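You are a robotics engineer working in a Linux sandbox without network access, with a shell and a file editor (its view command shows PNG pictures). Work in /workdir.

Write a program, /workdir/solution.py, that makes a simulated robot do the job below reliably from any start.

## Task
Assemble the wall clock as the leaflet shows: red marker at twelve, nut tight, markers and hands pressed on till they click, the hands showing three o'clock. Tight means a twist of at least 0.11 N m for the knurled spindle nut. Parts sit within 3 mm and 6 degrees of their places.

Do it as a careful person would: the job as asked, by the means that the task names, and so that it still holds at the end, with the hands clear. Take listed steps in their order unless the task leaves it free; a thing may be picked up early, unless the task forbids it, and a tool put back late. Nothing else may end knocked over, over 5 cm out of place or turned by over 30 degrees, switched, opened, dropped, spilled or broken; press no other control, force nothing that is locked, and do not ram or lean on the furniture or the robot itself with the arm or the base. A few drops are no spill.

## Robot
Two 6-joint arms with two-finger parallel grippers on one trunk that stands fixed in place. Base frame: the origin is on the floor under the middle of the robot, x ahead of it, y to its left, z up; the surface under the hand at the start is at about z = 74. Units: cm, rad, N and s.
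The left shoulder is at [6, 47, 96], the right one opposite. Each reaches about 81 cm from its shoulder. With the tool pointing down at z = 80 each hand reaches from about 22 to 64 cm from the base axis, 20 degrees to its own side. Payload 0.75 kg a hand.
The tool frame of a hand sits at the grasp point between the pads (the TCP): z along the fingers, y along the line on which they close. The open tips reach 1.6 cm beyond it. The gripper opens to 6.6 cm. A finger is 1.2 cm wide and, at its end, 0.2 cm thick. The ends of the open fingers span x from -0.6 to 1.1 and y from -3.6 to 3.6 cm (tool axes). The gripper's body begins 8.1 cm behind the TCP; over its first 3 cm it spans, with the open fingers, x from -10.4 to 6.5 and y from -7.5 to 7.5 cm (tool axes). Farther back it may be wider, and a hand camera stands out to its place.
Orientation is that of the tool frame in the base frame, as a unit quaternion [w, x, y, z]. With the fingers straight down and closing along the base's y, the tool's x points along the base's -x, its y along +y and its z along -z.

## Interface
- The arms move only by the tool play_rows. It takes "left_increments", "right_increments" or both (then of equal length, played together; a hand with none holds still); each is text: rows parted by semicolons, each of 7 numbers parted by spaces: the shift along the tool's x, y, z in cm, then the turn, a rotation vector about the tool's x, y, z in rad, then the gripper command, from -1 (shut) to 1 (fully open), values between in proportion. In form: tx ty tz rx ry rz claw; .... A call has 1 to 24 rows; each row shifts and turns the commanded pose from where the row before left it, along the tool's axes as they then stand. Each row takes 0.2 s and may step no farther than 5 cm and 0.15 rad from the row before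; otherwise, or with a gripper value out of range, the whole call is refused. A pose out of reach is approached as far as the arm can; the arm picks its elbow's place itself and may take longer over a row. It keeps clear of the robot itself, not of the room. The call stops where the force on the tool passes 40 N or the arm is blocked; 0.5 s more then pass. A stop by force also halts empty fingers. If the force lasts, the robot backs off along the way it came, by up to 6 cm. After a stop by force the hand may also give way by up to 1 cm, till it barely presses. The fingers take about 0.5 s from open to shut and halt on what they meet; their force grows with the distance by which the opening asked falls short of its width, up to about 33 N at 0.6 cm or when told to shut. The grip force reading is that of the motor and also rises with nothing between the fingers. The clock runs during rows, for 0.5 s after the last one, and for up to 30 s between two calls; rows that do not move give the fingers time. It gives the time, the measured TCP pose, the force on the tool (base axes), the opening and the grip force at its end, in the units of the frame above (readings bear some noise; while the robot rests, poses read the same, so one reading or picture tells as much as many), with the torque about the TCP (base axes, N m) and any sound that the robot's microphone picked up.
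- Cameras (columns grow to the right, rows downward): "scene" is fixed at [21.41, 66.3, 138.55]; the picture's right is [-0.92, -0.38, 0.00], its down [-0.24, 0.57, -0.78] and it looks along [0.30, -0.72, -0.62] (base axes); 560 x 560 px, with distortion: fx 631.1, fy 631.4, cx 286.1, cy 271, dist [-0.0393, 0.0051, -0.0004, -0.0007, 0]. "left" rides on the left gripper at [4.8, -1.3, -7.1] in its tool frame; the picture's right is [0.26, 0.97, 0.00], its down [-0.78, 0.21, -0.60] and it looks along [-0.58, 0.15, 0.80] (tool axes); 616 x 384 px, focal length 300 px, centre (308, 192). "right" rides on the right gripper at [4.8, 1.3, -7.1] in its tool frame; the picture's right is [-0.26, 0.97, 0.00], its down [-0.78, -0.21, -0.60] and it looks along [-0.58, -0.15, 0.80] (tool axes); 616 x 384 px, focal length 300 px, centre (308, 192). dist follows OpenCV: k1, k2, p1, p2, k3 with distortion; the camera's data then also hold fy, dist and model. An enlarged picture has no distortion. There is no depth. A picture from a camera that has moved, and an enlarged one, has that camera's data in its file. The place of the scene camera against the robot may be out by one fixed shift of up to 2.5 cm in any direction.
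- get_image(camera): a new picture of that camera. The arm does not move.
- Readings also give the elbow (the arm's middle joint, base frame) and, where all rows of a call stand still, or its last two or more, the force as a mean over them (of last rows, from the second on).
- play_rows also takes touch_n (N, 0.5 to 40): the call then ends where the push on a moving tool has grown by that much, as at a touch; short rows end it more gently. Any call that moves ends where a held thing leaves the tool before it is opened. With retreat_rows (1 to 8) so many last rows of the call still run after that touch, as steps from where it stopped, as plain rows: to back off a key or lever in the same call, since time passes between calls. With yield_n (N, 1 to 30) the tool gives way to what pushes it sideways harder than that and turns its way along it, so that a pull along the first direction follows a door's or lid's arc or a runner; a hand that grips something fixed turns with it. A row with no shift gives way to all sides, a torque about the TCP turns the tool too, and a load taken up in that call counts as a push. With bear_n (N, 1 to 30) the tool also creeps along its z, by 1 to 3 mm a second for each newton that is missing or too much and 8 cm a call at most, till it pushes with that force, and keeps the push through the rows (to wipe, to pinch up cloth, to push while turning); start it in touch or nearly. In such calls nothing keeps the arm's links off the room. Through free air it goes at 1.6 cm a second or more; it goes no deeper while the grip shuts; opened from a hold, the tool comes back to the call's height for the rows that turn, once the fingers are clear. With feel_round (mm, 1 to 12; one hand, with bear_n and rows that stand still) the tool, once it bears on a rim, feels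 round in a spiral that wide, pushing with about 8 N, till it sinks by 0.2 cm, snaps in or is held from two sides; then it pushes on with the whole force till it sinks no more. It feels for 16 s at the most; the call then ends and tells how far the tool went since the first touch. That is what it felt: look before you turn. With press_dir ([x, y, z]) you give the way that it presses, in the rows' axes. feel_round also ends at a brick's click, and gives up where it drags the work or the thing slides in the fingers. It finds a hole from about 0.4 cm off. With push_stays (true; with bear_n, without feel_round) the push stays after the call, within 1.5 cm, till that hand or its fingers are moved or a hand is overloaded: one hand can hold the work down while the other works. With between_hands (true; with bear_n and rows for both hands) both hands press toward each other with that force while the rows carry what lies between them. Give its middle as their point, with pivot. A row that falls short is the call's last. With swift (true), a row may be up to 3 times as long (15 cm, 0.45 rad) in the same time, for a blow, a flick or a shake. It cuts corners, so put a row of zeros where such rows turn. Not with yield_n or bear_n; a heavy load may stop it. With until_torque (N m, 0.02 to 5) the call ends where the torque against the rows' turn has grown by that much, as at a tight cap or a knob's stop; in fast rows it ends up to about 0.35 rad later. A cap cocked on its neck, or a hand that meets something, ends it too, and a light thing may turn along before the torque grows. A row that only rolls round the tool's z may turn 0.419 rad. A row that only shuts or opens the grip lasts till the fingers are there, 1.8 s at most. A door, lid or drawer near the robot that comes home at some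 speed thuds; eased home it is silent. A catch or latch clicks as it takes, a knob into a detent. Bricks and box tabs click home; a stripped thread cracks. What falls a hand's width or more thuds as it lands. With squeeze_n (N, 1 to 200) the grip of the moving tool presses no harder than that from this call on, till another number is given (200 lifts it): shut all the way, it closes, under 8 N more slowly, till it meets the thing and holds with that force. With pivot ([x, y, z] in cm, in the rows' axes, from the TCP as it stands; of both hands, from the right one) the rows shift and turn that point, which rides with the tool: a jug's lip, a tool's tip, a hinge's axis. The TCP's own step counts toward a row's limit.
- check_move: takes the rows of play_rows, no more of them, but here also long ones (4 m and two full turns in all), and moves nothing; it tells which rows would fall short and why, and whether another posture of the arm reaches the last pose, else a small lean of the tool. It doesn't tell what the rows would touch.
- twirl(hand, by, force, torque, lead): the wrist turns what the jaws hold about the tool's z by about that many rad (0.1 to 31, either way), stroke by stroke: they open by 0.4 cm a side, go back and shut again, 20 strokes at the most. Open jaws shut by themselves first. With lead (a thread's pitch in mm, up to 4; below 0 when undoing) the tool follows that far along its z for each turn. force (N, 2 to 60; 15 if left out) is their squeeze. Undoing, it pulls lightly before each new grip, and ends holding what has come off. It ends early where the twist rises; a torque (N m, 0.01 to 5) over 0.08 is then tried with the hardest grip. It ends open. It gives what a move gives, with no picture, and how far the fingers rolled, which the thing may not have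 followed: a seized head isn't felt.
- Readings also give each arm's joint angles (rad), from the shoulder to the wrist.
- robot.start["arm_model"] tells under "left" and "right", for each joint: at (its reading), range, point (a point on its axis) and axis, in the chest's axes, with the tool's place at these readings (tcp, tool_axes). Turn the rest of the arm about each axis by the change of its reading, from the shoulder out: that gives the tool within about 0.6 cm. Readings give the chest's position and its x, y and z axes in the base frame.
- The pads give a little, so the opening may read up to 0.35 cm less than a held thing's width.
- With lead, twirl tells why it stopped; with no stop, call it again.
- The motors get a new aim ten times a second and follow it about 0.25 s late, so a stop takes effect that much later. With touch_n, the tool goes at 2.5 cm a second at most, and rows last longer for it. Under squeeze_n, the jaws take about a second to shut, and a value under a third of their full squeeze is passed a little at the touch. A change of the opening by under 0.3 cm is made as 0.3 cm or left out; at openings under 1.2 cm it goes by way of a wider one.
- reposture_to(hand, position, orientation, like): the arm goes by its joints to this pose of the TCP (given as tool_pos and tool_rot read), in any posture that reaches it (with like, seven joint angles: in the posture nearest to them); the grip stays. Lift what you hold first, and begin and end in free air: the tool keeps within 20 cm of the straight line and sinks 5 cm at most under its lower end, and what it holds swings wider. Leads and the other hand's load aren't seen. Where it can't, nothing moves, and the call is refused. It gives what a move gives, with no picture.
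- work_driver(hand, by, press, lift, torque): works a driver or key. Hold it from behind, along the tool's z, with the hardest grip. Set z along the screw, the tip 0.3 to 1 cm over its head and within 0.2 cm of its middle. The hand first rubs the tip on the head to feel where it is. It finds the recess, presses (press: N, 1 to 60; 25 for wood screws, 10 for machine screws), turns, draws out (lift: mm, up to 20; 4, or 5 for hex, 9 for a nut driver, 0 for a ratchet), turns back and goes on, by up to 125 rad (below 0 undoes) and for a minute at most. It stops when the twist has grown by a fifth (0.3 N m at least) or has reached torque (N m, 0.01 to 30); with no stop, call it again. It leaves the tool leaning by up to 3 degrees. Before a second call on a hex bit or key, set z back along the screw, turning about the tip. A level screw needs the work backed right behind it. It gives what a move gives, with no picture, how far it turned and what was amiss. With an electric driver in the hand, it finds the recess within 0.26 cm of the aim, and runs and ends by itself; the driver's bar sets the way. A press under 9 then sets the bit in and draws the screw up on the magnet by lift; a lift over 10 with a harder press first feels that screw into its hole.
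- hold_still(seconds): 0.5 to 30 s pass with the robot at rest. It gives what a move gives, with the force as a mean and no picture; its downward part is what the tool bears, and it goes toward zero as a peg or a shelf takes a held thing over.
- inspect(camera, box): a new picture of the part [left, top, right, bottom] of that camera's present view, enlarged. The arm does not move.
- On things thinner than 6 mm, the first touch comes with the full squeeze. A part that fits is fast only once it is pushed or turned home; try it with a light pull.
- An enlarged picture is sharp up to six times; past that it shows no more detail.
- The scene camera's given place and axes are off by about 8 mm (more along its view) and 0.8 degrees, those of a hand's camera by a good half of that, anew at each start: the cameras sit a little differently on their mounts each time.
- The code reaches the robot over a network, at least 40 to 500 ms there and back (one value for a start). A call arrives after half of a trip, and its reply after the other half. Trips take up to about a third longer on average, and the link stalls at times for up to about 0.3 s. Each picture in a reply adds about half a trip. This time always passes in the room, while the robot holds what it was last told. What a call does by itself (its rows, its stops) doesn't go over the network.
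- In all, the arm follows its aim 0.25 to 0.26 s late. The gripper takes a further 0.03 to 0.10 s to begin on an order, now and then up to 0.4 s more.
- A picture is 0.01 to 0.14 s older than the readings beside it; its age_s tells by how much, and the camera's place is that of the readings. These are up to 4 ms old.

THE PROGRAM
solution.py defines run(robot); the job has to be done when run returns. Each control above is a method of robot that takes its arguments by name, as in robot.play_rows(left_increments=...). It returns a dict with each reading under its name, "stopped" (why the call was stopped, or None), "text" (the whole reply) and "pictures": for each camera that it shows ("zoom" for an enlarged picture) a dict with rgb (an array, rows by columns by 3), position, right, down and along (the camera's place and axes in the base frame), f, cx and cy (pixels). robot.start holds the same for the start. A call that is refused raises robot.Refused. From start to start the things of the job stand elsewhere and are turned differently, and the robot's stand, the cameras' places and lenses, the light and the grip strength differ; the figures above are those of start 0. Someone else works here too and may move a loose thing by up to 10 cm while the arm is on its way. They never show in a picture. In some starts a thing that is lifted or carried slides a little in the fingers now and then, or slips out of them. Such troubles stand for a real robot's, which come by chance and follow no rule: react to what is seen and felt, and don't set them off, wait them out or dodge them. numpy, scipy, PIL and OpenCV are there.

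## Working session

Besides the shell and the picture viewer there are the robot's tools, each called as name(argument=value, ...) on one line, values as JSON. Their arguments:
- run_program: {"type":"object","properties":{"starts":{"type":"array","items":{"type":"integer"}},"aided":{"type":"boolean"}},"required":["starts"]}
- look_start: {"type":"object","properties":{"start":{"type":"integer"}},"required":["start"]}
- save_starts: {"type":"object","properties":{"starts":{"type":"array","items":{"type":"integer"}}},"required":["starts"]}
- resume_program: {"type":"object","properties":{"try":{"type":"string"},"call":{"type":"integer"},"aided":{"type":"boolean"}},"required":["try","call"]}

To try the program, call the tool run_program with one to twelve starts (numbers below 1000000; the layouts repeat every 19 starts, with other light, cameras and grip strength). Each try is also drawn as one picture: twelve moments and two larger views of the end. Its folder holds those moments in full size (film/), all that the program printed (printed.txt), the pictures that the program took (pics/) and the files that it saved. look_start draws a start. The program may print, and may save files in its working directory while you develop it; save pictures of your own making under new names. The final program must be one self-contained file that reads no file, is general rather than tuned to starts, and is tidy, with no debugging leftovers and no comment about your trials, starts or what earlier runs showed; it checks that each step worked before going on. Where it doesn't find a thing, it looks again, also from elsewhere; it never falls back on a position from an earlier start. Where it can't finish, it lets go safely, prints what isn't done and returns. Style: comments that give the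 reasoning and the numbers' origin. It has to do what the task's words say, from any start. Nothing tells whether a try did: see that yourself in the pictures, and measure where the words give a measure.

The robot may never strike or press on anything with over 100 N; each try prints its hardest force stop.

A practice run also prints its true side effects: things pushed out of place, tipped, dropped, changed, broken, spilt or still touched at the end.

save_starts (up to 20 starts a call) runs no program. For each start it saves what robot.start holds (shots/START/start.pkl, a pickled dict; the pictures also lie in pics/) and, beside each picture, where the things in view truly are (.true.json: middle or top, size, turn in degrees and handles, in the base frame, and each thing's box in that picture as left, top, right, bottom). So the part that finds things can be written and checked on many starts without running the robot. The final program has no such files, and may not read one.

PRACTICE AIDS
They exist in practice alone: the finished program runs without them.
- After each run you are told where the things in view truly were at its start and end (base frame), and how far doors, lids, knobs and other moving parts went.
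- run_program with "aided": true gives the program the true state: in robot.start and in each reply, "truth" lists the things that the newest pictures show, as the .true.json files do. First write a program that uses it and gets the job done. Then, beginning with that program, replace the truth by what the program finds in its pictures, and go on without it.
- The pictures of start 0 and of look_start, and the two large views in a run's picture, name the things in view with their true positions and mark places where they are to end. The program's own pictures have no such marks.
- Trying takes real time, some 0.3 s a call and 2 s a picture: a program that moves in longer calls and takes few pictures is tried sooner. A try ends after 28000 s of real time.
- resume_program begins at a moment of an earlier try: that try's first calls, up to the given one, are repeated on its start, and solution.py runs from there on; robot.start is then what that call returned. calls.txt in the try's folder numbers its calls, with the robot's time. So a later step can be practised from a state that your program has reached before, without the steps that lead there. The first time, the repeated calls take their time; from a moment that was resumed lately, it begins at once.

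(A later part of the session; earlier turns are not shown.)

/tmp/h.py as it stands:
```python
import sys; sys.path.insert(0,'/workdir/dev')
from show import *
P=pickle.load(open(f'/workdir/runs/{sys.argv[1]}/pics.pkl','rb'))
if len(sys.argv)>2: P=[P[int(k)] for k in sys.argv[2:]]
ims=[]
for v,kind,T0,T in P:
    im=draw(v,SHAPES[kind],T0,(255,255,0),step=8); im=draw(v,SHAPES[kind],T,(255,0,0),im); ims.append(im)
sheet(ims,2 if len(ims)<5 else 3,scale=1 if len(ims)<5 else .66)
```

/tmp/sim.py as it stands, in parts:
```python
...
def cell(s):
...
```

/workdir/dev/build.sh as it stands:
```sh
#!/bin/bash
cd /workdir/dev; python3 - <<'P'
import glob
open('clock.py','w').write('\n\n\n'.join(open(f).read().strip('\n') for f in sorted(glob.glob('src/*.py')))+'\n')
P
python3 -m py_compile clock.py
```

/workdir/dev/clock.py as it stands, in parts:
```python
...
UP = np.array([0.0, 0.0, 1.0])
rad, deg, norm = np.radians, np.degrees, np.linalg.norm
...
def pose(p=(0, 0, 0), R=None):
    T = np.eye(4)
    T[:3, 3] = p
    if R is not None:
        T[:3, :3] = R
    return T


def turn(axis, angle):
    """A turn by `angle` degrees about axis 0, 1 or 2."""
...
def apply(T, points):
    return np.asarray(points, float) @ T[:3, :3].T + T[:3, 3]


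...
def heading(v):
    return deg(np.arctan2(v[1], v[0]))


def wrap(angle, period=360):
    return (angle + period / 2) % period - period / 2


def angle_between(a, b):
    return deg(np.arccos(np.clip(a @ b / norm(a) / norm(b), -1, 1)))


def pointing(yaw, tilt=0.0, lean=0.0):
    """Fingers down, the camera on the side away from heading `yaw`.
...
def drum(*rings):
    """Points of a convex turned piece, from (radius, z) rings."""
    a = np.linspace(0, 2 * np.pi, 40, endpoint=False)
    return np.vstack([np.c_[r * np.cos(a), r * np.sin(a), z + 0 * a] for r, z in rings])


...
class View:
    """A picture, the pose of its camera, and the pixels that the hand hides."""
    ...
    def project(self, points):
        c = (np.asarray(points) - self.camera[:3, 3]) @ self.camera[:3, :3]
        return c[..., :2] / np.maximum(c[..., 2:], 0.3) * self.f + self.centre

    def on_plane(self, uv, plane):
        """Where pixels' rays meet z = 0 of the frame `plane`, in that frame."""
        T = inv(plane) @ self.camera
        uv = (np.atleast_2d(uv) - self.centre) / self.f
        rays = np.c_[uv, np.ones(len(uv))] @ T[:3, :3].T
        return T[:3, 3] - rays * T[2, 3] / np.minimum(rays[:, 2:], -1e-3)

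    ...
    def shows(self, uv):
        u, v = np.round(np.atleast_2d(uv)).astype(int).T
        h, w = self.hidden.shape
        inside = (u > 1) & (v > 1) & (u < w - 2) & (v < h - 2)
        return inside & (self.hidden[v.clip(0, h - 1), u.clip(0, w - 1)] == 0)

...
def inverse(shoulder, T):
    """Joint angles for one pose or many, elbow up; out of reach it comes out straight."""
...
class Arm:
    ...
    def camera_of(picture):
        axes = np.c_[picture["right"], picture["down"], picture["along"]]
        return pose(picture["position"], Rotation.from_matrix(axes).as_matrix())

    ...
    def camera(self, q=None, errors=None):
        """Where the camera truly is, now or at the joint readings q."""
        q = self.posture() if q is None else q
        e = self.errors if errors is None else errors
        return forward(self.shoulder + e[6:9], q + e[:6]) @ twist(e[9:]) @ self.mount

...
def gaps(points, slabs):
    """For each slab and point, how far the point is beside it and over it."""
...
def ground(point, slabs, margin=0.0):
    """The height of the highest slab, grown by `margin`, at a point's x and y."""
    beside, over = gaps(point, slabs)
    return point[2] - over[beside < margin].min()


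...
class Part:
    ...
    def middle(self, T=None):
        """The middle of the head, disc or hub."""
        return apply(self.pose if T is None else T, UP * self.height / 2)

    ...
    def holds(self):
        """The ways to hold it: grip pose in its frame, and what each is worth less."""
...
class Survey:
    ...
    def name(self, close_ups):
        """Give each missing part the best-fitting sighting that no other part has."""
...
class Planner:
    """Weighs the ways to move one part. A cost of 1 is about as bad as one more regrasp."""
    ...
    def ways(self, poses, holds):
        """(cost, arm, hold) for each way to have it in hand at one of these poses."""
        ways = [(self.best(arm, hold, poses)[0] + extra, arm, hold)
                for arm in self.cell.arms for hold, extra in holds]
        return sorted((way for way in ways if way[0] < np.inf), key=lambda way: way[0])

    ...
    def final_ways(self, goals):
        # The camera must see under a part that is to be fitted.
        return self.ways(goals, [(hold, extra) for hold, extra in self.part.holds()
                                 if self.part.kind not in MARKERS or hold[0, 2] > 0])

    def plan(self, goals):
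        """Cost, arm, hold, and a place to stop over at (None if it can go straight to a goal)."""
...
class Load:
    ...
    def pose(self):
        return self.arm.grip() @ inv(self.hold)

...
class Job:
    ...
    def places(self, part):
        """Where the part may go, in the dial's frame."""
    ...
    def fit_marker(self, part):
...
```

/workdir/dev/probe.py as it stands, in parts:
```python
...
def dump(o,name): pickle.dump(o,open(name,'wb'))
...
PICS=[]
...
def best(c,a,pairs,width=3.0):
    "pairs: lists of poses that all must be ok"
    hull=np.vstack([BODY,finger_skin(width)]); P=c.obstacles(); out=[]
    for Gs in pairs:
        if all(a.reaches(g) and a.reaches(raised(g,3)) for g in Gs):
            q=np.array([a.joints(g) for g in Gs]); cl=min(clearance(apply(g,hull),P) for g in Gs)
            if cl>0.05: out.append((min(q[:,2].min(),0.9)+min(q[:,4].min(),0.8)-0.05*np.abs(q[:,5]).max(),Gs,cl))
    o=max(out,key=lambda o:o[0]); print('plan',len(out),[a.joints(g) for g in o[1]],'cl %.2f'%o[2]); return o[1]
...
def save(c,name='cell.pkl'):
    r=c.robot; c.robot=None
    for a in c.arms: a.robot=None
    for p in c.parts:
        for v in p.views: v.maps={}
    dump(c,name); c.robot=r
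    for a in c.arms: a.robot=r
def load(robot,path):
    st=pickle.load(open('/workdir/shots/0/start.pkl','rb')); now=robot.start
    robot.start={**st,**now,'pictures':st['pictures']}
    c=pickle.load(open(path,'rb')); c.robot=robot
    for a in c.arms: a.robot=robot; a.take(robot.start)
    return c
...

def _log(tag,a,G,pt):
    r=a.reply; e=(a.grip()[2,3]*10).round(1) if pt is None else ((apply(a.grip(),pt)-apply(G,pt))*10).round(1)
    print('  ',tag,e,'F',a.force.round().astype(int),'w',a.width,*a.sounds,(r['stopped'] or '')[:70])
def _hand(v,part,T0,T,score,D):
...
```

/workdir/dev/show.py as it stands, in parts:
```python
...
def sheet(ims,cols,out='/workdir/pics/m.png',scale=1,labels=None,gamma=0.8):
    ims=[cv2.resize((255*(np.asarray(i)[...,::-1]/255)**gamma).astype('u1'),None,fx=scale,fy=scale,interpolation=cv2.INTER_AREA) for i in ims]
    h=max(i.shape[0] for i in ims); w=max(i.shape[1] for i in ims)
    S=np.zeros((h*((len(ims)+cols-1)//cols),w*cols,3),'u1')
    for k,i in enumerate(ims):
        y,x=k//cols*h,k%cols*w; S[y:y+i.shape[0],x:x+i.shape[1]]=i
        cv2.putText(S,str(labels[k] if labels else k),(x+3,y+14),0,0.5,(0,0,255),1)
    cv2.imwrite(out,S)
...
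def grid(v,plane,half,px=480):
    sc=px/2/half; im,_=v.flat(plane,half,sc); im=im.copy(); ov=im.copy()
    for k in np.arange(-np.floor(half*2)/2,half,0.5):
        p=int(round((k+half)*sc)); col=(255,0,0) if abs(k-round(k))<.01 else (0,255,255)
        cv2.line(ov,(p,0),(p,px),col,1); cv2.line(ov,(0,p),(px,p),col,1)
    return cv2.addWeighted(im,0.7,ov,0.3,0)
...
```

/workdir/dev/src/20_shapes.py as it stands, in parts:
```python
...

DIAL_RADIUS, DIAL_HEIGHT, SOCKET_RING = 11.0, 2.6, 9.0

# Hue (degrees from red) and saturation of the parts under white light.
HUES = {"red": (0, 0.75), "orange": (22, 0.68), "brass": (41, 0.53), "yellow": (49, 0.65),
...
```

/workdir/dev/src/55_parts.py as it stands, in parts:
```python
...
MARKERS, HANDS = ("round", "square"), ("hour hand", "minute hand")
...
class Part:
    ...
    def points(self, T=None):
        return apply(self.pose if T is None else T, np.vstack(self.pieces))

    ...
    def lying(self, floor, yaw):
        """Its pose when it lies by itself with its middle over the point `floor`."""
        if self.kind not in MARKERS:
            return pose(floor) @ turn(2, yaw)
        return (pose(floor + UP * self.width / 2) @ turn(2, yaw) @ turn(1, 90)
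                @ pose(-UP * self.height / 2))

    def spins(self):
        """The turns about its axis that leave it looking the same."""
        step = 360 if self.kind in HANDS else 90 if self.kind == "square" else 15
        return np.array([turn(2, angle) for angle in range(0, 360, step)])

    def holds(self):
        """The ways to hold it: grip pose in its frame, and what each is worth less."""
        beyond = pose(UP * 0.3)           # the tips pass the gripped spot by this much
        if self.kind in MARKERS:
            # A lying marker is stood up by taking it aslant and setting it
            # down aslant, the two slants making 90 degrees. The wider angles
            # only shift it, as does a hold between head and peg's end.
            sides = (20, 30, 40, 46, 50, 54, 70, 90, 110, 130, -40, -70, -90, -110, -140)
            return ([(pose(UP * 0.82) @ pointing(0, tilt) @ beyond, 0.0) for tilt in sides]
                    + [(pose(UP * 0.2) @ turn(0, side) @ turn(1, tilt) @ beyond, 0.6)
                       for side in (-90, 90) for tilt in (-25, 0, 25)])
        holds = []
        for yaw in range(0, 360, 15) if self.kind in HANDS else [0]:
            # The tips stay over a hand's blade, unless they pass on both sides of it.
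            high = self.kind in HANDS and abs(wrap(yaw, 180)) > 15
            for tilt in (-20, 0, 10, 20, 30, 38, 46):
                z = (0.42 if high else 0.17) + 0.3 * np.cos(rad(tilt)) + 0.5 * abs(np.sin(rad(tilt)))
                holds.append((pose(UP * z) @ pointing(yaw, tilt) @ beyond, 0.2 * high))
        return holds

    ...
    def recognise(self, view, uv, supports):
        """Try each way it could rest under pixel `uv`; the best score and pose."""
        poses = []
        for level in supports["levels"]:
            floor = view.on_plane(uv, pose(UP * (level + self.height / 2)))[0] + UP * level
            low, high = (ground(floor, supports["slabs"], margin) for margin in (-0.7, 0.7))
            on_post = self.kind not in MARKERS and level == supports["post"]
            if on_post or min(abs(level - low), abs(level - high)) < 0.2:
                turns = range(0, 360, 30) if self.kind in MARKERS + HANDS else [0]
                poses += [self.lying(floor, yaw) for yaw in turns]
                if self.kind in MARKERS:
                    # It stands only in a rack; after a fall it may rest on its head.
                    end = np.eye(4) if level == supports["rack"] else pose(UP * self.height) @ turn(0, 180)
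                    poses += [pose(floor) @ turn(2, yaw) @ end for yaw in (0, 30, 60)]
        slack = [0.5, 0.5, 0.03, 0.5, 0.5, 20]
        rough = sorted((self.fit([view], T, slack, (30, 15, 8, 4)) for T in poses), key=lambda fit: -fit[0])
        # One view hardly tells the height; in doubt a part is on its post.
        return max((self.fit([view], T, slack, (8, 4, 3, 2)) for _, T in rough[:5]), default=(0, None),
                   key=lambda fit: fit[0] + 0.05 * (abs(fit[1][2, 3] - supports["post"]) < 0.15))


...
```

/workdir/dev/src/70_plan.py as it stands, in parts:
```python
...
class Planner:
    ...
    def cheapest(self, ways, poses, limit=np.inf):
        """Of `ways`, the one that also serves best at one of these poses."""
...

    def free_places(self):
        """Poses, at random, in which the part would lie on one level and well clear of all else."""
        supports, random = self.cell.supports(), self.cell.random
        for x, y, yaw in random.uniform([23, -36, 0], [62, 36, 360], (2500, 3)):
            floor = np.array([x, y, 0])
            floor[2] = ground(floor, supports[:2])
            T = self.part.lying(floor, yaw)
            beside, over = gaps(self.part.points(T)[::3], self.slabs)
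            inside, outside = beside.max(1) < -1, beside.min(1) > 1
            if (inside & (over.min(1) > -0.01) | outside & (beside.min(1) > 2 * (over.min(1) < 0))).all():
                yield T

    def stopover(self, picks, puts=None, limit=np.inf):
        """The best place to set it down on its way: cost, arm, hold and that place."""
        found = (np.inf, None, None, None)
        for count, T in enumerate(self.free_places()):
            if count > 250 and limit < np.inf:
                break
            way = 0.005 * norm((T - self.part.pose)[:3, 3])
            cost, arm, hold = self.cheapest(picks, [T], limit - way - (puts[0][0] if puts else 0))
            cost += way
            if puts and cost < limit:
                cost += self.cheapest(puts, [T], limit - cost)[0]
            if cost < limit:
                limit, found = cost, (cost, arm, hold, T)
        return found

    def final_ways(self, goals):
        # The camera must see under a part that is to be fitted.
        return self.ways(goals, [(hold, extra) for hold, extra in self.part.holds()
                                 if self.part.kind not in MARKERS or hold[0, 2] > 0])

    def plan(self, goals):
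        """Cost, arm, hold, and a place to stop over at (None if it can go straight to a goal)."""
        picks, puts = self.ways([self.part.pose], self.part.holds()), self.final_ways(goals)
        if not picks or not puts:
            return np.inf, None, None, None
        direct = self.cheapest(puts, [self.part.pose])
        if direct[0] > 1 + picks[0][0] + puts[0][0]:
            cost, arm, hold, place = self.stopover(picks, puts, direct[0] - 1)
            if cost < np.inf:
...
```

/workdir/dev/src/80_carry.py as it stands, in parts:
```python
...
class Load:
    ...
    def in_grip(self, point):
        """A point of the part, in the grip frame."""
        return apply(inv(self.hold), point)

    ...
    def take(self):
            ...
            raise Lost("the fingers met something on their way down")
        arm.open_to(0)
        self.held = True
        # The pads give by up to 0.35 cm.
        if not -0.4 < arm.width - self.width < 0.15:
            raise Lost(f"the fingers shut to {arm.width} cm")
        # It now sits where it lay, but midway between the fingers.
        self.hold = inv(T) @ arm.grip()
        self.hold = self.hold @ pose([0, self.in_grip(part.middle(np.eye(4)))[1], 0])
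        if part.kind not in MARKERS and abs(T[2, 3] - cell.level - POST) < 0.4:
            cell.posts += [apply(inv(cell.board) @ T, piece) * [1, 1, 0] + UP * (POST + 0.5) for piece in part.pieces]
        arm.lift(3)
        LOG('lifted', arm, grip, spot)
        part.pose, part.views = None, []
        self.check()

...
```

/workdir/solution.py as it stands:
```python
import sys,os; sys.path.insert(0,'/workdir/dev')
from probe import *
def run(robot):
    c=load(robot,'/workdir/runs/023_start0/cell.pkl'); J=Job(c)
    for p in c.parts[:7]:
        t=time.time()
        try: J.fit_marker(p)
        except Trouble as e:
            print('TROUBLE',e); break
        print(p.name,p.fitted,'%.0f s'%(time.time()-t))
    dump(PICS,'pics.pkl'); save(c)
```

```bash
cd /workdir
cat > /tmp/sim2.py <<'E'
import sys; sys.path.insert(0,'/workdir/dev')
from show import *
def top(c,p,half=7,px=400):
    im=np.full((px,px,3),255,'u1'); o=p.middle()[:2]; f=lambda P:np.round(np.c_[px/2-(P[:,1]-o[1])*px/2/half,px/2-(P[:,0]-o[0])*px/2/half]).astype('i4')
    cv2.fillConvexPoly(im,cv2.convexHull(f(apply(c.board,box([-17.1,17.1],[-40.25,40.25],[0])))),(200,200,200))
    for pl in RACK_PLACES: cv2.fillConvexPoly(im,cv2.convexHull(f(apply(c.board@pose([*pl,0]),box([-4.8,4.8],[-7.5,7.5],[0])))),(220,180,120))
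    cv2.fillConvexPoly(im,cv2.convexHull(f(apply(c.dial.pose,drum((11,0))))),(240,240,220))
    for q in c.parts:
        if q.pose is not None:
            for pc in q.pieces: cv2.fillConvexPoly(im,cv2.convexHull(f(apply(q.pose,pc))),(255,0,0) if q is p else (40,40,40))
    return im
if __name__=='__main__':
  ims=[];L=[]
  for d in sys.argv[1:]:
    c=pickle.load(open(f'/workdir/runs/{d}/cell.pkl','rb')); J=Job(c); t=time.time(); out=[]
    for p in c.parts:
        if p.pose is None: out.append('?'); continue
        o=p.colour[:2]+':'
        for k in range(3):
            goals=c.dial.pose@np.array(J.places(p)); pl=Planner(c,p); cost,arm,hold,stop=pl.plan(goals)
            if arm is None: o+='FAIL(%d,%d)'%(len(pl.ways([p.pose],p.holds())),len(pl.final_ways(goals))); ims.append(top(c,p)); L.append('%s %s %s'%(d[4:],p.name[:9],p.middle().round(1))); break
            o+=arm.side[0]+('e' if abs(hold[2,1])>.7 else '%d'%(angle_between(hold[:3,2],-UP)+.5))+'(%.1f)'%cost
            if stop is None: p.pose=pl.best(arm,hold,goals)[1]; p.fitted=True; break
            p.pose=stop
        out.append(o)
    print(d,'%.0fs'%(time.time()-t),' '.join(out),flush=True)
  if ims: sheet(ims,4,labels=L,gamma=1,scale=.8)
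E
python3 /tmp/sim2.py 023_start{0,1,2,3}
```

```text
023_start0 5s bl:l54(0.3) gr:r20(0.2) ye:l46(1.8)r54(0.4) re:FAIL(2,1) bl:l20(0.1) bl:l46(0.3) bl:r90(1.4)r54(0.3) bl:r20(0.1) bl:r90(1.4)r46(0.3) bl:r110(3.3)r46(0.3) bl:le(2.1)l46(0.3) bl:l90(3.3)r50(0.4) or:l46(0.7) br:l38(0.5) bl:r20(0.3) te:r20(0.1)
023_start1 3s bl:l90(1.9)r54(0.6) gr:r20(0.2) ye:l90(1.5)l46(0.4) re:r46(0.4) bl:l20(0.1) bl:l20(0.1) bl:r90(1.5)r54(0.4) bl:l20(0.2) bl:l90(1.6)l46(0.5) bl:r90(1.4)r54(0.3) bl:r20(0.2) bl:r20(0.2) or:l46(0.8) br:l30(0.2) bl:r20(0.4) te:r20(0.1)
023_start2 4s bl:l46(0.9) gr:FAIL(0,12) ye:le(3.3)r46(0.3) re:r30(1.4) bl:l20(0.1) bl:l46(0.3) bl:r20(0.1) bl:l90(1.4)l46(0.3) bl:r90(1.5)r46(0.3) bl:r54(1.3) bl:re(3.1)r46(0.3) bl:FAIL(0,8) or:l38(0.5) br:l38(0.5) bl:r20(0.3) te:r30(0.2)
023_start3 4s bl:l54(0.3) gr:r20(0.2) ye:l90(1.6)r46(0.3) re:r30(0.2) bl:r50(0.3) bl:r20(0.1) bl:l90(1.4)l46(0.3) bl:l40(1.3) bl:l46(1.7)r46(0.3) bl:l90(1.4)r46(0.3) bl:r20(0.2) bl:r54(0.3) or:l46(2.7)r10(0.0) br:l46(1.7)r10(0.0) bl:r30(0.4) te:r20(0.3)
```

View /workdir/pics/m.png

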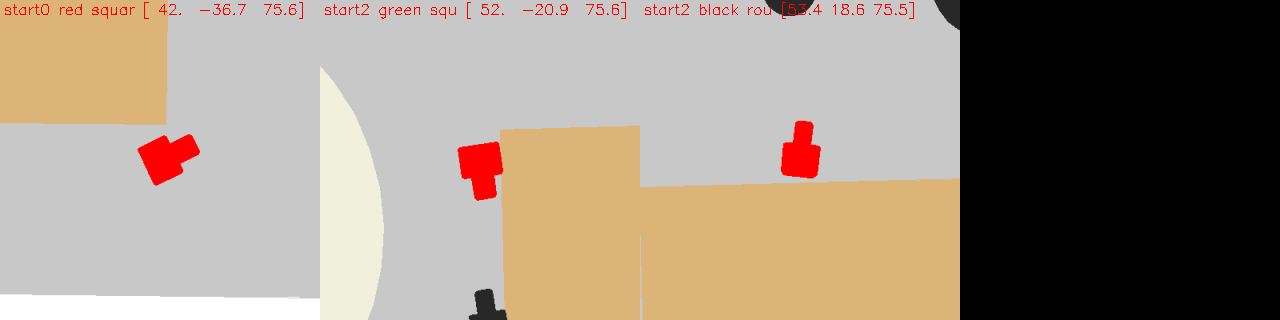

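```bash
cd /workdir; cat > /tmp/d.py <<'E'
import sys,glob,json; sys.path.insert(0,'/workdir/dev')
from show import *
from PIL import Image
ims=[]
for s in range(4):
    c=pickle.load(open(f'/workdir/runs/023_start{s}/cell.pkl','rb'))
    print(s,[(p.colour[:2],*apply(inv(c.board),p.pose[:3,3]).round(2).tolist(),int(wrap(heading(p.pose[:3,0])-heading(c.board[:3,0]),90))) for p in c.parts[:12] if p.pose[2,2]>.9])
    if s>1: continue
    for pl in RACK_PLACES:
        best=None
        for f in sorted(glob.glob(f'/workdir/runs/023_start{s}/pics/*_left.json')+glob.glob(f'/workdir/runs/023_start{s}/pics/*_right.json'))[-18:]:
            j=json.load(open(f)); a=c.arms['right' in f]
            pic=dict(j); pic['rgb']=np.array(Image.open(f[:-4]+'png').convert('RGB'))
            cam=Arm.camera_of(pic); q=inverse(a.shoulder,cam@inv(a.mount)); v=View(pic,a.camera(q),a.white)
            P=apply(c.board,box([-5,5],[-8,8],[1.5])+[*pl,0]); 
            if v.shows(v.project(P)).all() and v.project(P)[:,1].max()<300:
                d=norm(v.camera[:3,3]-P.mean(0))
                if best is None or d<best[0]: best=(d,v)
        if best: ims.append(grid(best[1],c.board@pose([*pl,1.5]),8,560))
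sheet(ims,2)
E
python3 /tmp/d.py; cat runs/023_start0/pics/100_*.json 2>/dev/null | head -c 600
```

```text
0 [('gr', -2.01, -18.2, 1.46, 0), ('ye', -2.05, 29.19, 1.49, 0), ('bl', -2.04, 23.98, 1.48, 0), ('bl', -2.08, -28.58, 1.48, -8)]
1 [('gr', -2.03, -18.16, 1.44, 0), ('bl', -2.09, 23.94, 1.45, 0), ('bl', -2.07, 18.72, 1.45, 10), ('bl', -7.57, 18.8, 1.47, 28), ('bl', -2.06, -28.63, 1.48, 0), ('bl', -7.59, -23.38, 1.48, 4)]
2 [('re', -7.5, -28.51, 1.5, 0), ('bl', -1.96, 18.63, 1.48, 12), ('bl', -1.98, -28.54, 1.5, -27)]
3 [('gr', -2.11, -18.29, 1.49, 0), ('re', -7.58, -28.65, 1.48, 0), ('bl', -2.09, -23.46, 1.47, -26), ('bl', -2.1, 18.82, 1.49, 4), ('bl', -2.08, 24.0, 1.49, 33), ('bl', -1.99, -28.67, 1.48, -31)]
{"position": [30.85, 3.63, 104.48], "right": [0.5705, 0.8201, 0.0455], "down": [0.5356, -0.4135, 0.7363], "along": [0.6226, -0.3957, -0.6752], "f": 561.9, "cx": 307.1, "cy": 350.3, "age_s": 0.042}
```

View /workdir/pics/m.png

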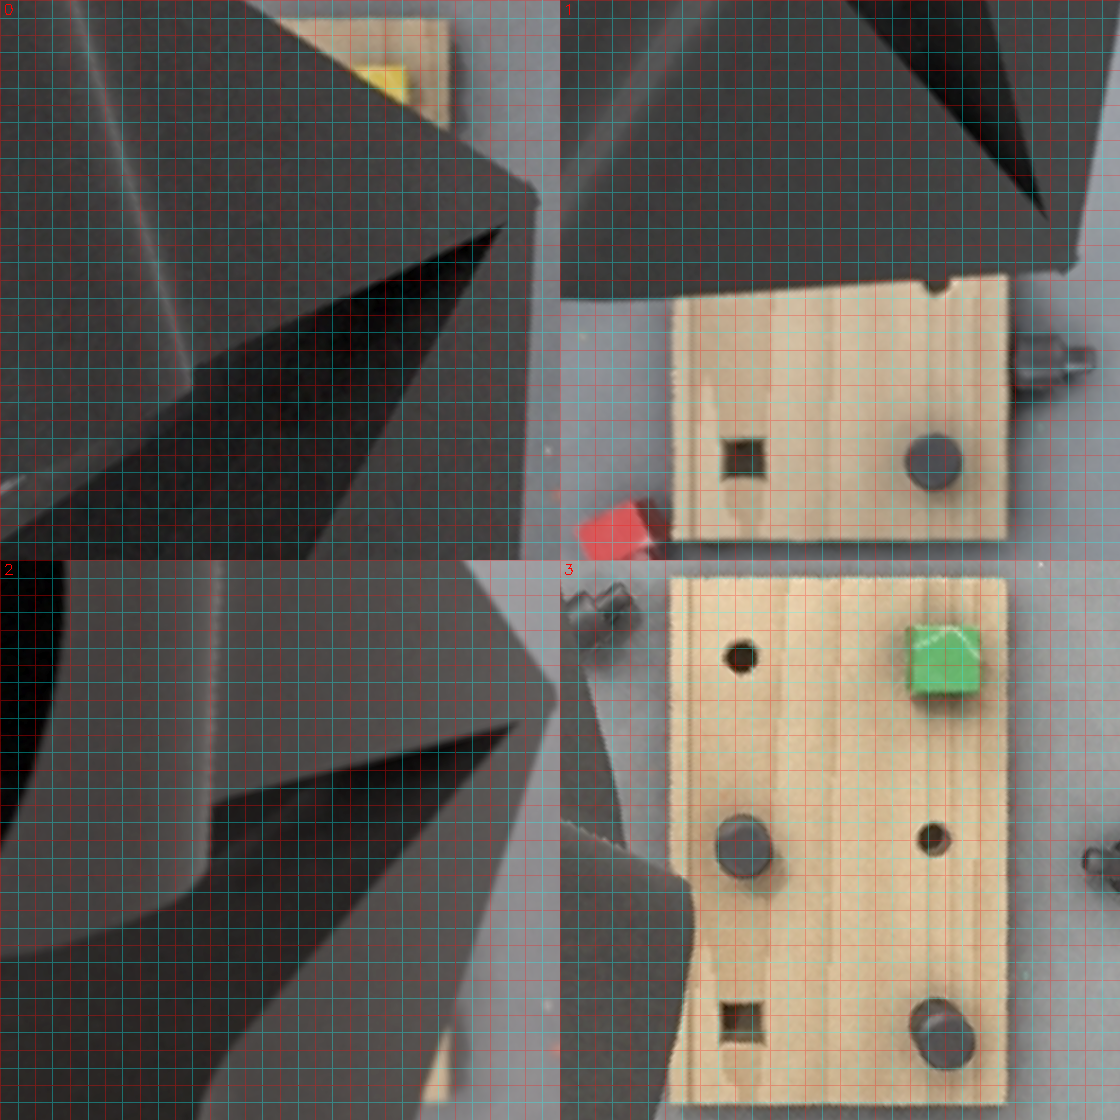

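```bash
cd /workdir; python3 - <<'E'
p='dev/src/55_parts.py'; s=open(p).read()
a=s.index("    def holds(self):"); b=s.index("        holds = []\n")
s=s[:a]+'''    def holds(self, cramped=False):
        """The ways to hold it: grip pose in its frame, and what each is worth less."""
        beyond = pose(UP * 0.3)           # the tips pass the gripped spot by this much
        if self.kind in MARKERS and cramped:
            # Against a wall: off its middle, and with one finger passing it closely.
            grips = ([pose(UP * z) @ pointing(0, tilt) for z, tilts in ((0.25, (100, 125)), (1.2, (55, 80)))
                      for tilt in (*tilts, *-np.array(tilts))]
                     + [pose([x, 0, 0.2]) @ turn(0, side) @ turn(1, tilt)
                        for side in (-90, 90) for x in (-0.4, 0.4) for tilt in (-25, 0, 25)])
            return [(grip @ pose([0, y, 0.3]), 0.9 + 2 * abs(y)) for grip in grips for y in (-0.22, 0, 0.22)]
        if self.kind in MARKERS:
            # A lying marker is stood up by taking it aslant and setting it
            # down aslant, the two slants making 90 degrees. The wider angles
            # only shift it, as does a hold between head and peg's end.
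            sides = (20, 30, 40, 46, 50, 54, 70, 90, 110, 130, -40, -70, -90, -110, -140)
            return ([(pose(UP * 0.82) @ pointing(0, tilt) @ beyond, 0.0) for tilt in sides]
                    + [(pose(UP * 0.2) @ turn(0, side) @ turn(1, tilt) @ beyond, 0.6)
                       for side in (-90, 90) for tilt in (-25, 0, 25)])
'''+s[b:]
s=s.replace('''    def spins(self):''','''    def standing(self, floor, yaw):
        """A marker's pose on the flat end of its peg; it takes a tilt of 11 degrees to topple."""
        return pose(floor + UP * PEG) @ turn(2, yaw)

    def spins(self):''')
s=s.replace('''                    # It stands only in a rack; after a fall it may rest on its head.
                    end = np.eye(4) if level == supports["rack"] else pose(UP * self.height) @ turn(0, 180)
                    poses += [pose(floor) @ turn(2, yaw) @ end for yaw in (0, 30, 60)]''','''                    # It may stand in a rack's hole, or else on its peg or its head.
                    ends = ([np.eye(4)] if level == supports["rack"] else
                            [pose(UP * PEG), pose(UP * self.height) @ turn(0, 180)])
                    for end in ends:
                        floor = view.on_plane(uv, pose(UP * (level + self.middle(end)[2])))[0] + UP * level
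                        poses += [pose(floor) @ turn(2, yaw) @ end
                                  for yaw in ((0, 30, 60) if self.kind == "square" else [0])]''')
open(p,'w').write(s)
p='dev/src/20_shapes.py'; s=open(p).read()
s=s.replace("DIAL_RADIUS, DIAL_HEIGHT, SOCKET_RING = 11.0, 2.6, 9.0\n","DIAL_RADIUS, DIAL_HEIGHT, SOCKET_RING = 11.0, 2.6, 9.0\nPEG = 1.0                     # the length of a marker's peg\n")
open(p,'w').write(s)
p='dev/src/70_plan.py'; s=open(p).read()
a=s.index("    def free_places(self):")
s=s[:a]+'''    def free_places(self):
        """Poses, at random, in which the part would rest on one level and well clear of all else."""
        part, supports, random = self.part, self.cell.supports(), self.cell.random
        for x, y, yaw in random.uniform([23, -36, 0], [62, 36, 360], (2500, 3)):
            floor = np.array([x, y, 0])
            floor[2] = ground(floor, supports[:2])
            T = part.lying(floor, yaw)
            beside, over = gaps(part.points(T)[::3], self.slabs)
            inside, outside = beside.max(1) < -1, beside.min(1) > 1
            if (inside & (over.min(1) > -0.01) | outside & (beside.min(1) > 2 * (over.min(1) < 0))).all():
                yield T, 0.0
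                if part.kind in MARKERS:
                    yield part.standing(floor, yaw), 0.4

    def stopover(self, picks, puts, limit=np.inf):
        """The best place to set it down on its way: cost, arm, hold and that place."""
        found = (np.inf, None, None, None)
        for count, (T, extra) in enumerate(self.free_places()):
            if count > 400 and limit < np.inf:
                break
            extra += 0.005 * norm((T - self.part.pose)[:3, 3])
            cost, arm, hold = self.cheapest(picks, [T], limit - extra - puts[0][0])
            cost += extra
            if cost < limit:
                cost += self.cheapest(puts, [T], limit - cost)[0]
            if cost < limit:
                limit, found = cost, (cost, arm, hold, T)
        return found

    def picks(self):
        """The ways to take it from where it is."""
        ways = self.ways([self.part.pose], self.part.holds())
        if self.part.kind in MARKERS and (not ways or ways[0][0] > 1):
            ways += self.ways([self.part.pose], self.part.holds(cramped=True))
        return sorted(ways, key=lambda way: way[0])[:12]

    def aside(self, picks):
        """A move to any place where it is easy to get at."""
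        easy = [(0, arm, hold) for arm in self.cell.arms for hold, _ in self.part.holds()
                if 40 < angle_between(hold[:3, 2], -UP) < 60 and hold[0, 2] > 0]
        return self.stopover(picks, easy) if picks else (np.inf, None, None, None)

    def plan(self, goals):
        """Cost, arm, hold, and a place to stop over at (None if it can go straight to a goal)."""
        # The camera must see under a marker that is to be fitted.
        holds = [(hold, extra) for hold, extra in self.part.holds() if self.part.kind not in MARKERS or hold[0, 2] > 0]
        picks, puts = self.picks(), self.ways(goals, holds)
        if not picks or not puts:
            return np.inf, None, None, None
        direct = self.cheapest(puts, [self.part.pose])
        if direct[0] > 1 + picks[0][0] + puts[0][0]:
            cost, *move = self.stopover(picks, puts, direct[0] - 1)
            if cost < np.inf:
                return cost + 1, *move
        if direct[0] == np.inf:
            cost, *move = self.aside(picks)
            return cost + 2, *move
        return *direct, None
'''
open(p,'w').write(s)
E
dev/build.sh; sed -i "s/len(pl.ways(\[p.pose\],p.holds())),len(pl.final_ways(goals))/len(pl.picks()),len(pl.ways(goals,p.holds()))/; s/            p.pose=stop/            p.pose=stop; o+='S' if stop[2,2]>.9 else ''/" /tmp/sim2.py; python3 /tmp/sim2.py 023_start{0,1,2,3}
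```

```text
023_start0 6s bl:l54(0.3) gr:r20(0.2) ye:l46(1.8)r54(0.4) re:re(2.8)r46(3.3)Sr30(1.5) bl:l20(0.1) bl:l46(0.3) bl:r90(1.4)r46(0.3) bl:r20(0.1) bl:r90(1.4)r46(0.3) bl:r100(2.3)r46(0.3) bl:le(2.1)l46(0.3) bl:l90(3.8)l50(0.9) or:l46(0.7) br:l38(0.5) bl:r20(0.3) te:r20(0.1)
023_start1 3s bl:l90(1.9)r54(0.6) gr:r20(0.2) ye:l90(1.5)l46(0.4) re:r46(0.4) bl:l20(0.1) bl:l20(0.1) bl:r90(1.5)r54(0.4) bl:l20(0.2) bl:l90(1.6)l46(0.5) bl:r90(1.4)r54(0.3) bl:r20(0.2) bl:r20(0.2) or:l46(0.8) br:l30(0.2) bl:r20(0.4) te:r20(0.1)
023_start2 4s bl:l46(0.9) gr:re(2.8)r54(0.3) ye:le(2.8)r50(0.3) re:r30(1.4) bl:l20(0.1) bl:l46(0.3) bl:r20(0.1) bl:l90(1.4)l46(0.3) bl:r90(1.4)r54(0.3) bl:r54(1.3) bl:re(2.6)r46(0.3) bl:l100(4.1)r46(0.5) or:l38(0.5) br:l38(0.5) bl:r20(0.3) te:r30(0.2)
023_start3 4s bl:l54(0.3) gr:r20(0.2) ye:l90(1.6)r46(0.3) re:r30(0.2) bl:r50(0.3) bl:r20(0.1) bl:l90(1.4)l46(0.3) bl:l40(1.3) bl:l20(1.6)Sr20(0.1) bl:l90(1.4)r46(0.3) bl:r20(0.2) bl:r54(0.3) or:l46(2.7)Sr10(0.0) br:l46(1.7)Sr10(0.0) bl:r30(0.4) te:r20(0.3)
```

```bash
cd /workdir; tail -n 1 runs/025_start0/calls.txt | cut -c1-100; sed -i 's/023_start0/025_start0/; s/c.parts\[:7\]/c.parts[3:12]/' solution.py
python3 - <<'E'
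p='/workdir/dev/probe.py'; s=open(p).read()
s=s.replace("def _log(tag,a,G,pt):\n","QUIET=['hover','lifted','in','push']\ndef _log(tag,a,G,pt):\n    if tag.split()[0] in QUIET and not a.reply['stopped']: return\n").replace("'w',a.width,*a.sounds,","'w',a.width,*re.findall('heard: (.*)',r['text']),")
open(p,'w').write(s)
E
```

```text
293 404.6 s play_rows
```

resume_program(try="025_start0", call=293, aided=true)

```text
start 0: the program ran to its end; ended at 546 s after 108 calls; force stops 0; side effects: wc mark5 is still touched; picture: runs/026_start0/film.png
truly, at the start (base frame, cm): terrazzo clock dial middle [49.3, -5.9, 78.0], turned -91.0 degrees; centre rosette middle [61.9, 10.0, 76.3], turned -91.0 degrees; round hour marker middle [41.8, 10.1, 75.7], turned -31.0 degrees; round hour marker middle [46.0, 31.8, 75.7], turned 119.0 degrees; yellow square hour marker middle [51.6, 23.0, 76.6], turned -91.0 degrees; round hour marker middle [50.4, 8.4, 75.7], turned 13.0 degrees; round hour marker middle [51.5, 17.8, 76.6], turned -91.0 degrees; green square hour marker middle [51.1, -24.4, 76.6], turned -91.0 degrees; round hour marker middle [41.1, -21.5, 75.7], turned -43.0 degrees; round hour marker middle [40.0, -28.5, 75.7], turned -66.0 degrees; blue square hour marker middle [37.9, 17.8, 75.8], turned -143.0 degrees; round hour marker middle [54.4, -31.9, 75.7], turned -90.0 degrees; round hour marker middle [51.0, -34.8, 76.6], turned -91.0 degrees; red square hour marker middle [42.0, -37.3, 75.8], turned -66.0 degrees; knurled spindle nut middle [62.0, 18.5, 76.4], turned -91.0 degrees; short hour hand middle [62.5, -20.3, 76.3], turned -56.0 degrees
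truly, at the end (base frame, cm): terrazzo clock dial middle [49.3, -5.9, 78.0], turned -91.0 degrees; centre rosette middle [61.9, 10.0, 76.3], turned -91.0 degrees; round hour marker middle [41.8, 10.1, 75.7], turned -31.0 degrees; round hour marker middle [46.0, 31.8, 75.7], turned 119.0 degrees; yellow square hour marker middle [49.2, -14.9, 77.7], turned 88.0 degrees; round hour marker middle [50.4, 8.4, 75.7], turned 13.0 degrees; round hour marker middle [44.7, 2.2, 80.3], turned -69.0 degrees; green square hour marker middle [40.3, -5.8, 77.7], turned -90.0 degrees; round hour marker middle [41.1, -21.5, 75.7], turned -43.0 degrees; round hour marker middle [40.0, -28.5, 75.7], turned -66.0 degrees; blue square hour marker middle [49.4, 3.1, 77.7], turned 91.0 degrees; round hour marker middle [54.4, -31.9, 75.7], turned -90.0 degrees; round hour marker middle [50.9, -34.8, 76.6], turned -91.0 degrees; red square hour marker middle [58.3, -6.0, 77.7], turned 179.0 degrees; knurled spindle nut middle [62.0, 18.5, 76.4], turned -91.0 degrees; short hour hand middle [62.5, -20.3, 76.3], turned -56.0 degrees
red square marker right 2.8 90 [ 39.13 -32.9   75.64]
   down [-0.5  0.3 -0.7] F [-6 -2  2] w 3.29 
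   inhand [-0.2  0.1 -1. ] [ 0.1 91.4 -0.2] 0.31
   laid [-1.6  0.9 -0.7] F [-1  0  3] w 2.28 
red square marker right 3.3 54 [ 38.93 -33.76  75.74]
   down [-0.5 -0.  -0.9] F [-5 -1  2] w 2.69 
   inhand [ 0.3 -0.  -0. ] [-0.3 -0.4  0.1] 1.00
   laid [-0.5  0.5  0.3] F [-4  0  5] w 1.68 
red square marker right 1.5 30 False
   down [-1.  -0.2 -0.7] F [-1  0  2] w 2.69 
  dial True [-0.09 -0.27  0.41] [ 0.05  0.28 -0.05] 119
   inhand [-0.7 -0.1  0.1] [-0.3 -0.3  0.1] 1.00
   inhand [0. 0. 0.] [-0.3 -0.  -0. ] 1.00
   over [-0.4 -0.2  8.2] F [ 0 -1  2] w 1.68 
   eased [0.1 0.2 0.1] F [-4  0  2] w 1.68 
red square marker True 86 s
black round marker left 0.1 20 False
   down [-0.1  0.3 -0.4] F [-1  0  2] w 2.39 
  dial True [-0.45  0.11 -0.47] [-0.12 -0.27  0.06] 160
   inhand [-0.3 -0.   0.1] [ 0.6  0.2 -0.7] 0.95
   inhand [-0.   0.   0.1] [ 0.2  1.  -0.3] 0.84
   over [ 0.1  0.3 10. ] F [2 0 2] w 1.45 
TROUBLE its peg missed the socket
```

```bash
cd /workdir; python3 /tmp/h.py 026_start0 0 2 4 5; tail -n 14 runs/026_start0/calls.txt | cut -c1-160; ls runs/026_start0 runs/026_start0/film
```

```text
388 532.9 s inspect
389 534.3 s play_rows
390 535.5 s play_rows
391 536.6 s play_rows
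392 536.8 s inspect
393 537.9 s play_rows
394 538.8 s play_rows
395 539.8 s play_rows
396 540.7 s play_rows
397 541.6 s play_rows
398 542.6 s play_rows
399 543.5 s play_rows
400 544.5 s play_rows
401 546.0 s play_rows
runs/026_start0:
calls.txt
cell.pkl
film
film.png
pics
pics.pkl
printed.txt
solution.py

runs/026_start0/film:
00_231s.png
01_244s.png
02_271s.png
03_285s.png
04_320s.png
05_339s.png
06_381s.png
07_401s.png
08_448s.png
09_472s.png
10_525s.png
11_546s.png
```

View /workdir/pics/m.png

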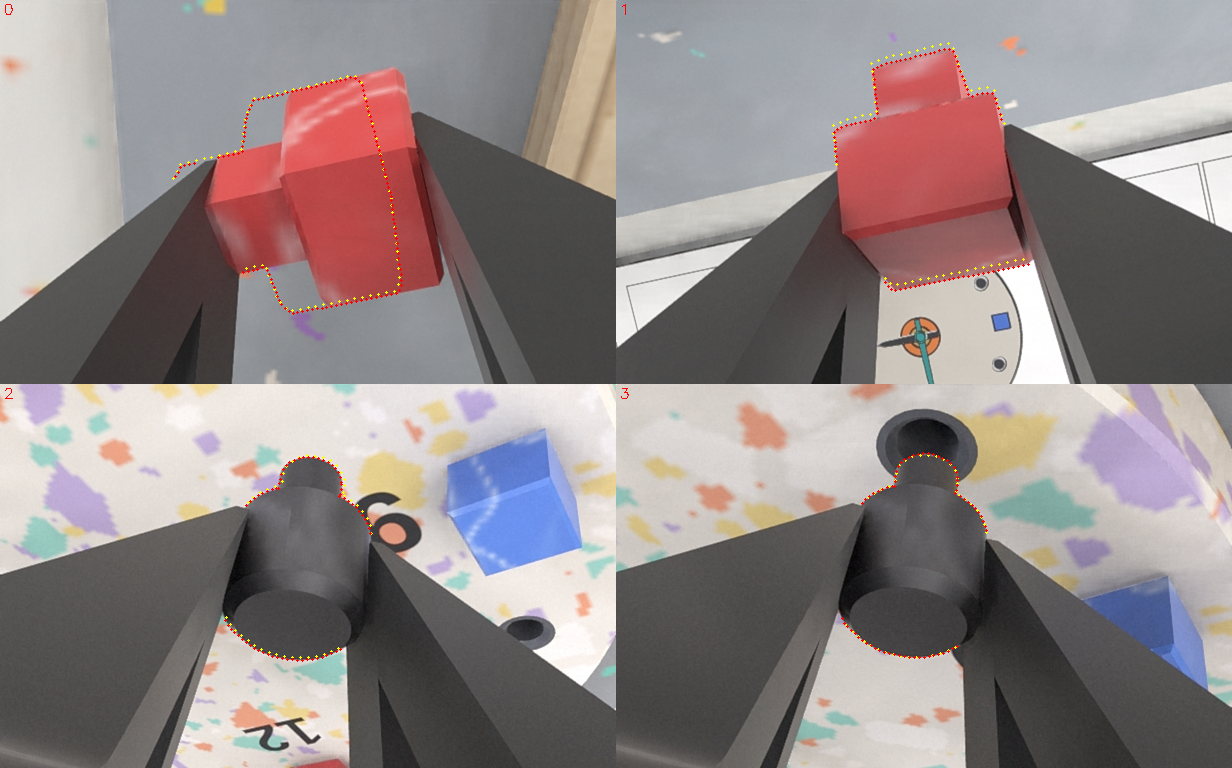

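```bash
cd /workdir; python3 - <<'E'
p='dev/src/80_carry.py'; s=open(p).read()
s=s.replace('''        self.hold = self.hold @ pose([0, self.in_grip(part.middle(np.eye(4)))[1], 0])
''','''        across = self.in_grip(np.vstack(part.pieces if part.kind in MARKERS else part.pieces[:1]))[:, 1]
        self.hold = self.hold @ pose([0, (across.min() + across.max()) / 2, 0])
''')
open(p,'w').write(s)
p='dev/probe.py'; s=open(p).read()
s+='''
def mark(c):
    t=max(a.reply['time'] for a in c.arms); save(c,'cell_%.1f.pkl'%t)
def loose(c):
    for a in c.arms: a.aim,a.anchored=a.tool,False
'''
open(p,'w').write(s)
E
dev/build.sh; sed -n 355,386p runs/026_start0/calls.txt | tr '\n' ';'
cat > solution.py <<'E'
import sys,os; sys.path.insert(0,'/workdir/dev')
from probe import *
def run(robot):
    c=load(robot,'/workdir/runs/026_start0/cell.pkl'); J=Job(c); loose(c); QUIET.remove('in')
    c.parts[4]=pickle.load(open('/workdir/runs/025_start0/cell.pkl','rb')).parts[4]
    for p in c.parts[4:12]:
        t=time.time()
        try: J.fit_marker(p)
        except Trouble as e:
            print('TROUBLE',e); break
        print(p.name,p.fitted,'%.0f s'%(time.time()-t)); mark(c)
    dump(PICS,'pics.pkl'); save(c)
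E
```

```text
355 492.2 s play_rows;356 493.2 s play_rows;357 494.4 s play_rows;358 494.6 s inspect;359 495.7 s play_rows;360 496.6 s play_rows;361 497.6 s play_rows;362 498.5 s play_rows;363 499.5 s play_rows;364 500.4 s play_rows;365 501.3 s play_rows;366 502.4 s play_rows;367 503.3 s play_rows;368 504.3 s play_rows;369 505.2 s play_rows;370 506.4 s play_rows;371 507.5 s play_rows;372 508.4 s play_rows;373 509.6 s play_rows;374 511.5 s play_rows;375 513.0 s play_rows;376 516.9 s play_rows;377 520.3 s play_rows;378 520.5 s inspect;379 521.8 s play_rows;380 523.4 s play_rows;381 524.5 s play_rows;382 525.5 s play_rows;383 526.4 s play_rows;384 527.5 s play_rows;385 529.5 s play_rows;386 532.0 s play_rows;
```

resume_program(try="026_start0", call=374, aided=true)

```text
start 0: the program ran to its end; ended at 1012 s after 376 calls; force stops 0; side effects: none; picture: runs/027_start0/film.png
truly, at the start (base frame, cm): terrazzo clock dial middle [49.3, -5.9, 78.0], turned -91.0 degrees; centre rosette middle [61.9, 10.0, 76.3], turned -91.0 degrees; round hour marker middle [41.8, 10.1, 75.7], turned -31.0 degrees; round hour marker middle [46.0, 31.8, 75.7], turned 119.0 degrees; yellow square hour marker middle [51.6, 23.0, 76.6], turned -91.0 degrees; round hour marker middle [50.4, 8.4, 75.7], turned 13.0 degrees; round hour marker middle [51.5, 17.8, 76.6], turned -91.0 degrees; green square hour marker middle [51.1, -24.4, 76.6], turned -91.0 degrees; round hour marker middle [41.1, -21.5, 75.7], turned -43.0 degrees; round hour marker middle [40.0, -28.5, 75.7], turned -66.0 degrees; blue square hour marker middle [37.9, 17.8, 75.8], turned -143.0 degrees; round hour marker middle [54.4, -31.9, 75.7], turned -90.0 degrees; round hour marker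 middle [51.0, -34.8, 76.6], turned -91.0 degrees; red square hour marker middle [42.0, -37.3, 75.8], turned -66.0 degrees; knurled spindle nut middle [62.0, 18.5, 76.4], turned -91.0 degrees; short hour hand middle [62.5, -20.3, 76.3], turned -56.0 degrees
truly, at the end (base frame, cm): terrazzo clock dial middle [49.2, -5.9, 78.0], turned -91.0 degrees; centre rosette middle [61.9, 10.0, 76.3], turned -91.0 degrees; round hour marker middle [53.8, 1.9, 77.7], turned -169.0 degrees; round hour marker middle [57.1, -1.5, 77.7], turned -96.0 degrees; round hour marker middle [41.5, -1.3, 77.7], turned -85.0 degrees; round hour marker middle [56.9, -10.5, 77.7], turned -118.0 degrees; blue square hour marker middle [49.3, 3.1, 77.7], turned 90.0 degrees; round hour marker middle [44.8, 2.0, 77.7], turned 164.0 degrees; red square hour marker middle [58.2, -6.0, 77.7], turned 179.0 degrees; knurled spindle nut middle [62.0, 18.5, 76.4], turned -91.0 degrees; clock work board middle [53.2, -5.9, 75.2], turned -91.0 degrees; clock leaflet middle [83.5, -0.6, 87.3], turned -90.0 degrees
d marker right 0.3 46 False
   down [-0.4  0.1 -0.9] F [-6  1  5] w 2.44 
  dial True [-0.1  0.1 -0.1] [-0.1   0.05 -0.07] 118
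   inhand [ 1.3 -0.1 -0.1] [-0.  -0.1  0.1] 0.98
   inhand [-0.  0. -0.] [-0.   0.1  0. ] 1.00
   over [ 0.2  0.  10.2] F [0 2 2] w 1.45 
   in [-0.5 -0.1  9.2] F [-2 -2  2] w 1.45 
   in [-0.5 -0.1  9.1] F [-2 -4  4] w 1.45 
   in [ 0.8 -0.3  7.7] F [-2 -5  4] w 1.45 
   eased [ 1.1 -0.4  0.2] F [-1 -2  4] w 1.45 
black round marker True 54 s
black round marker right 2.3 100 [ 57.8  -30.88  75.54]
   down [-0.4 -0.6 -3.2] F [0 0 3] w 2.46 
   inhand [ 0.4 -0.1  0.1] [-0.2  0.  -0.2] 1.00
   laid [-0.3  1.1 -0.8] F [3 1 2] w 1.45 
black round marker right 0.3 46 False
   down [0.6 0.3 0.1] F [-11   1   4] w 2.46 
  dial True [0.2 0.1 0.2] [ 0.12 -0.05  0.1 ] 205
   inhand [ 0.9 -0.   0. ] [-0.1  0.8  0.3] 0.98
   inhand [-0.  -0.1  0.1] [-0.1 -0.   0.2] 1.00
   over [ 0.4 -0.3 11. ] F [-2 -4  4] w 1.45 
   in [-0.1 -0.8  8.3] F [-2 -3  3] w 1.45 
   in [-0.4  0.9  8.2] F [-1 -3  5] w 1.45 
   in [-0.2  0.9  8.1] F [-1 -5  4] w 1.45 
   eased [-0.9 -0.1  0.7] F [ 2 -4  0] w 1.45 
black round marker True 53 s
black round marker left 2.1 90 [40.28 14.5  75.54]
   down [ 0.   0.6 -0. ] F [-2  3  3] w 3.24 
   inhand [-1.5  0.7  0. ] [ 0.1 -0.2 -2.4] 0.87
   laid [-0.9  0.2 -1.3] F [-2  2  4] w 2.32 
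black round marker left 0.3 46 False
   down [-0.2 -0.1  0. ] F [-5  8  3] w 2.44 
  dial True [-0.58 -0.64  0.33] [-0.04  0.31  0.28] 39
   inhand [-1.1  0.1  0.1] [-0. -0.  0.] 1.00
   inhand [-0.  -0.   0.1] [-0.   0.1  0. ] 1.00
   over [-0.1 -0.2 11.6] F [-1  2  2] w 1.45 
   in [-0.2  0.1 10.5] F [-4  5  3] w 1.45 
   in [0.1 0.5 7.9] F [-3  3  3] w 1.45 
   in [-0.1  0.2  5.8] F [-4  6  2] w 1.45 
   eased [-0.1 -0.1  0.1] F [ 1 -2  4] w 1.45 
black round marker True 56 s
black round marker left 3.8 90 [26.02  4.67 74.63]
   down [ 0.3  0.  -4.2] F [ 6 -7  5] w 2.46 
   inhand [-0.6 -0.   0.1] [-0.3  3.4 -0.6] 1.00
   laid [-0.2  0.3  1.3] F [-4 10 10] w 1.45 
black round marker right 0.6 46 False
   down [0.6 0.4 0.2] F [-4 -6  6] w 2.46 
  dial True [ 0.4   0.17 -0.24] [-0.04 -0.35 -0.27] 57
   inhand [ 1.4 -0.2 -0. ] [-0.   0.5  0.2] 0.83
   inhand [-0.2 -0.  -0. ] [0.  0.2 0. ] 0.98
   over [-0.1 -0.6  9.8] F [-7 -3  3] w 1.45 
   in [-0.3 -0.1 10. ] F [-2 -1  2] w 1.45 
   in [-0.6 -0.   9. ] F [-8 -5  4] w 1.45 
   in [-0.   0.9  8.1] F [ 0 -1  3] w 1.45 
   eased [-0.1  1.3  0.3] F [2 4 0] w 1.45 
black round marker True 62 s
```

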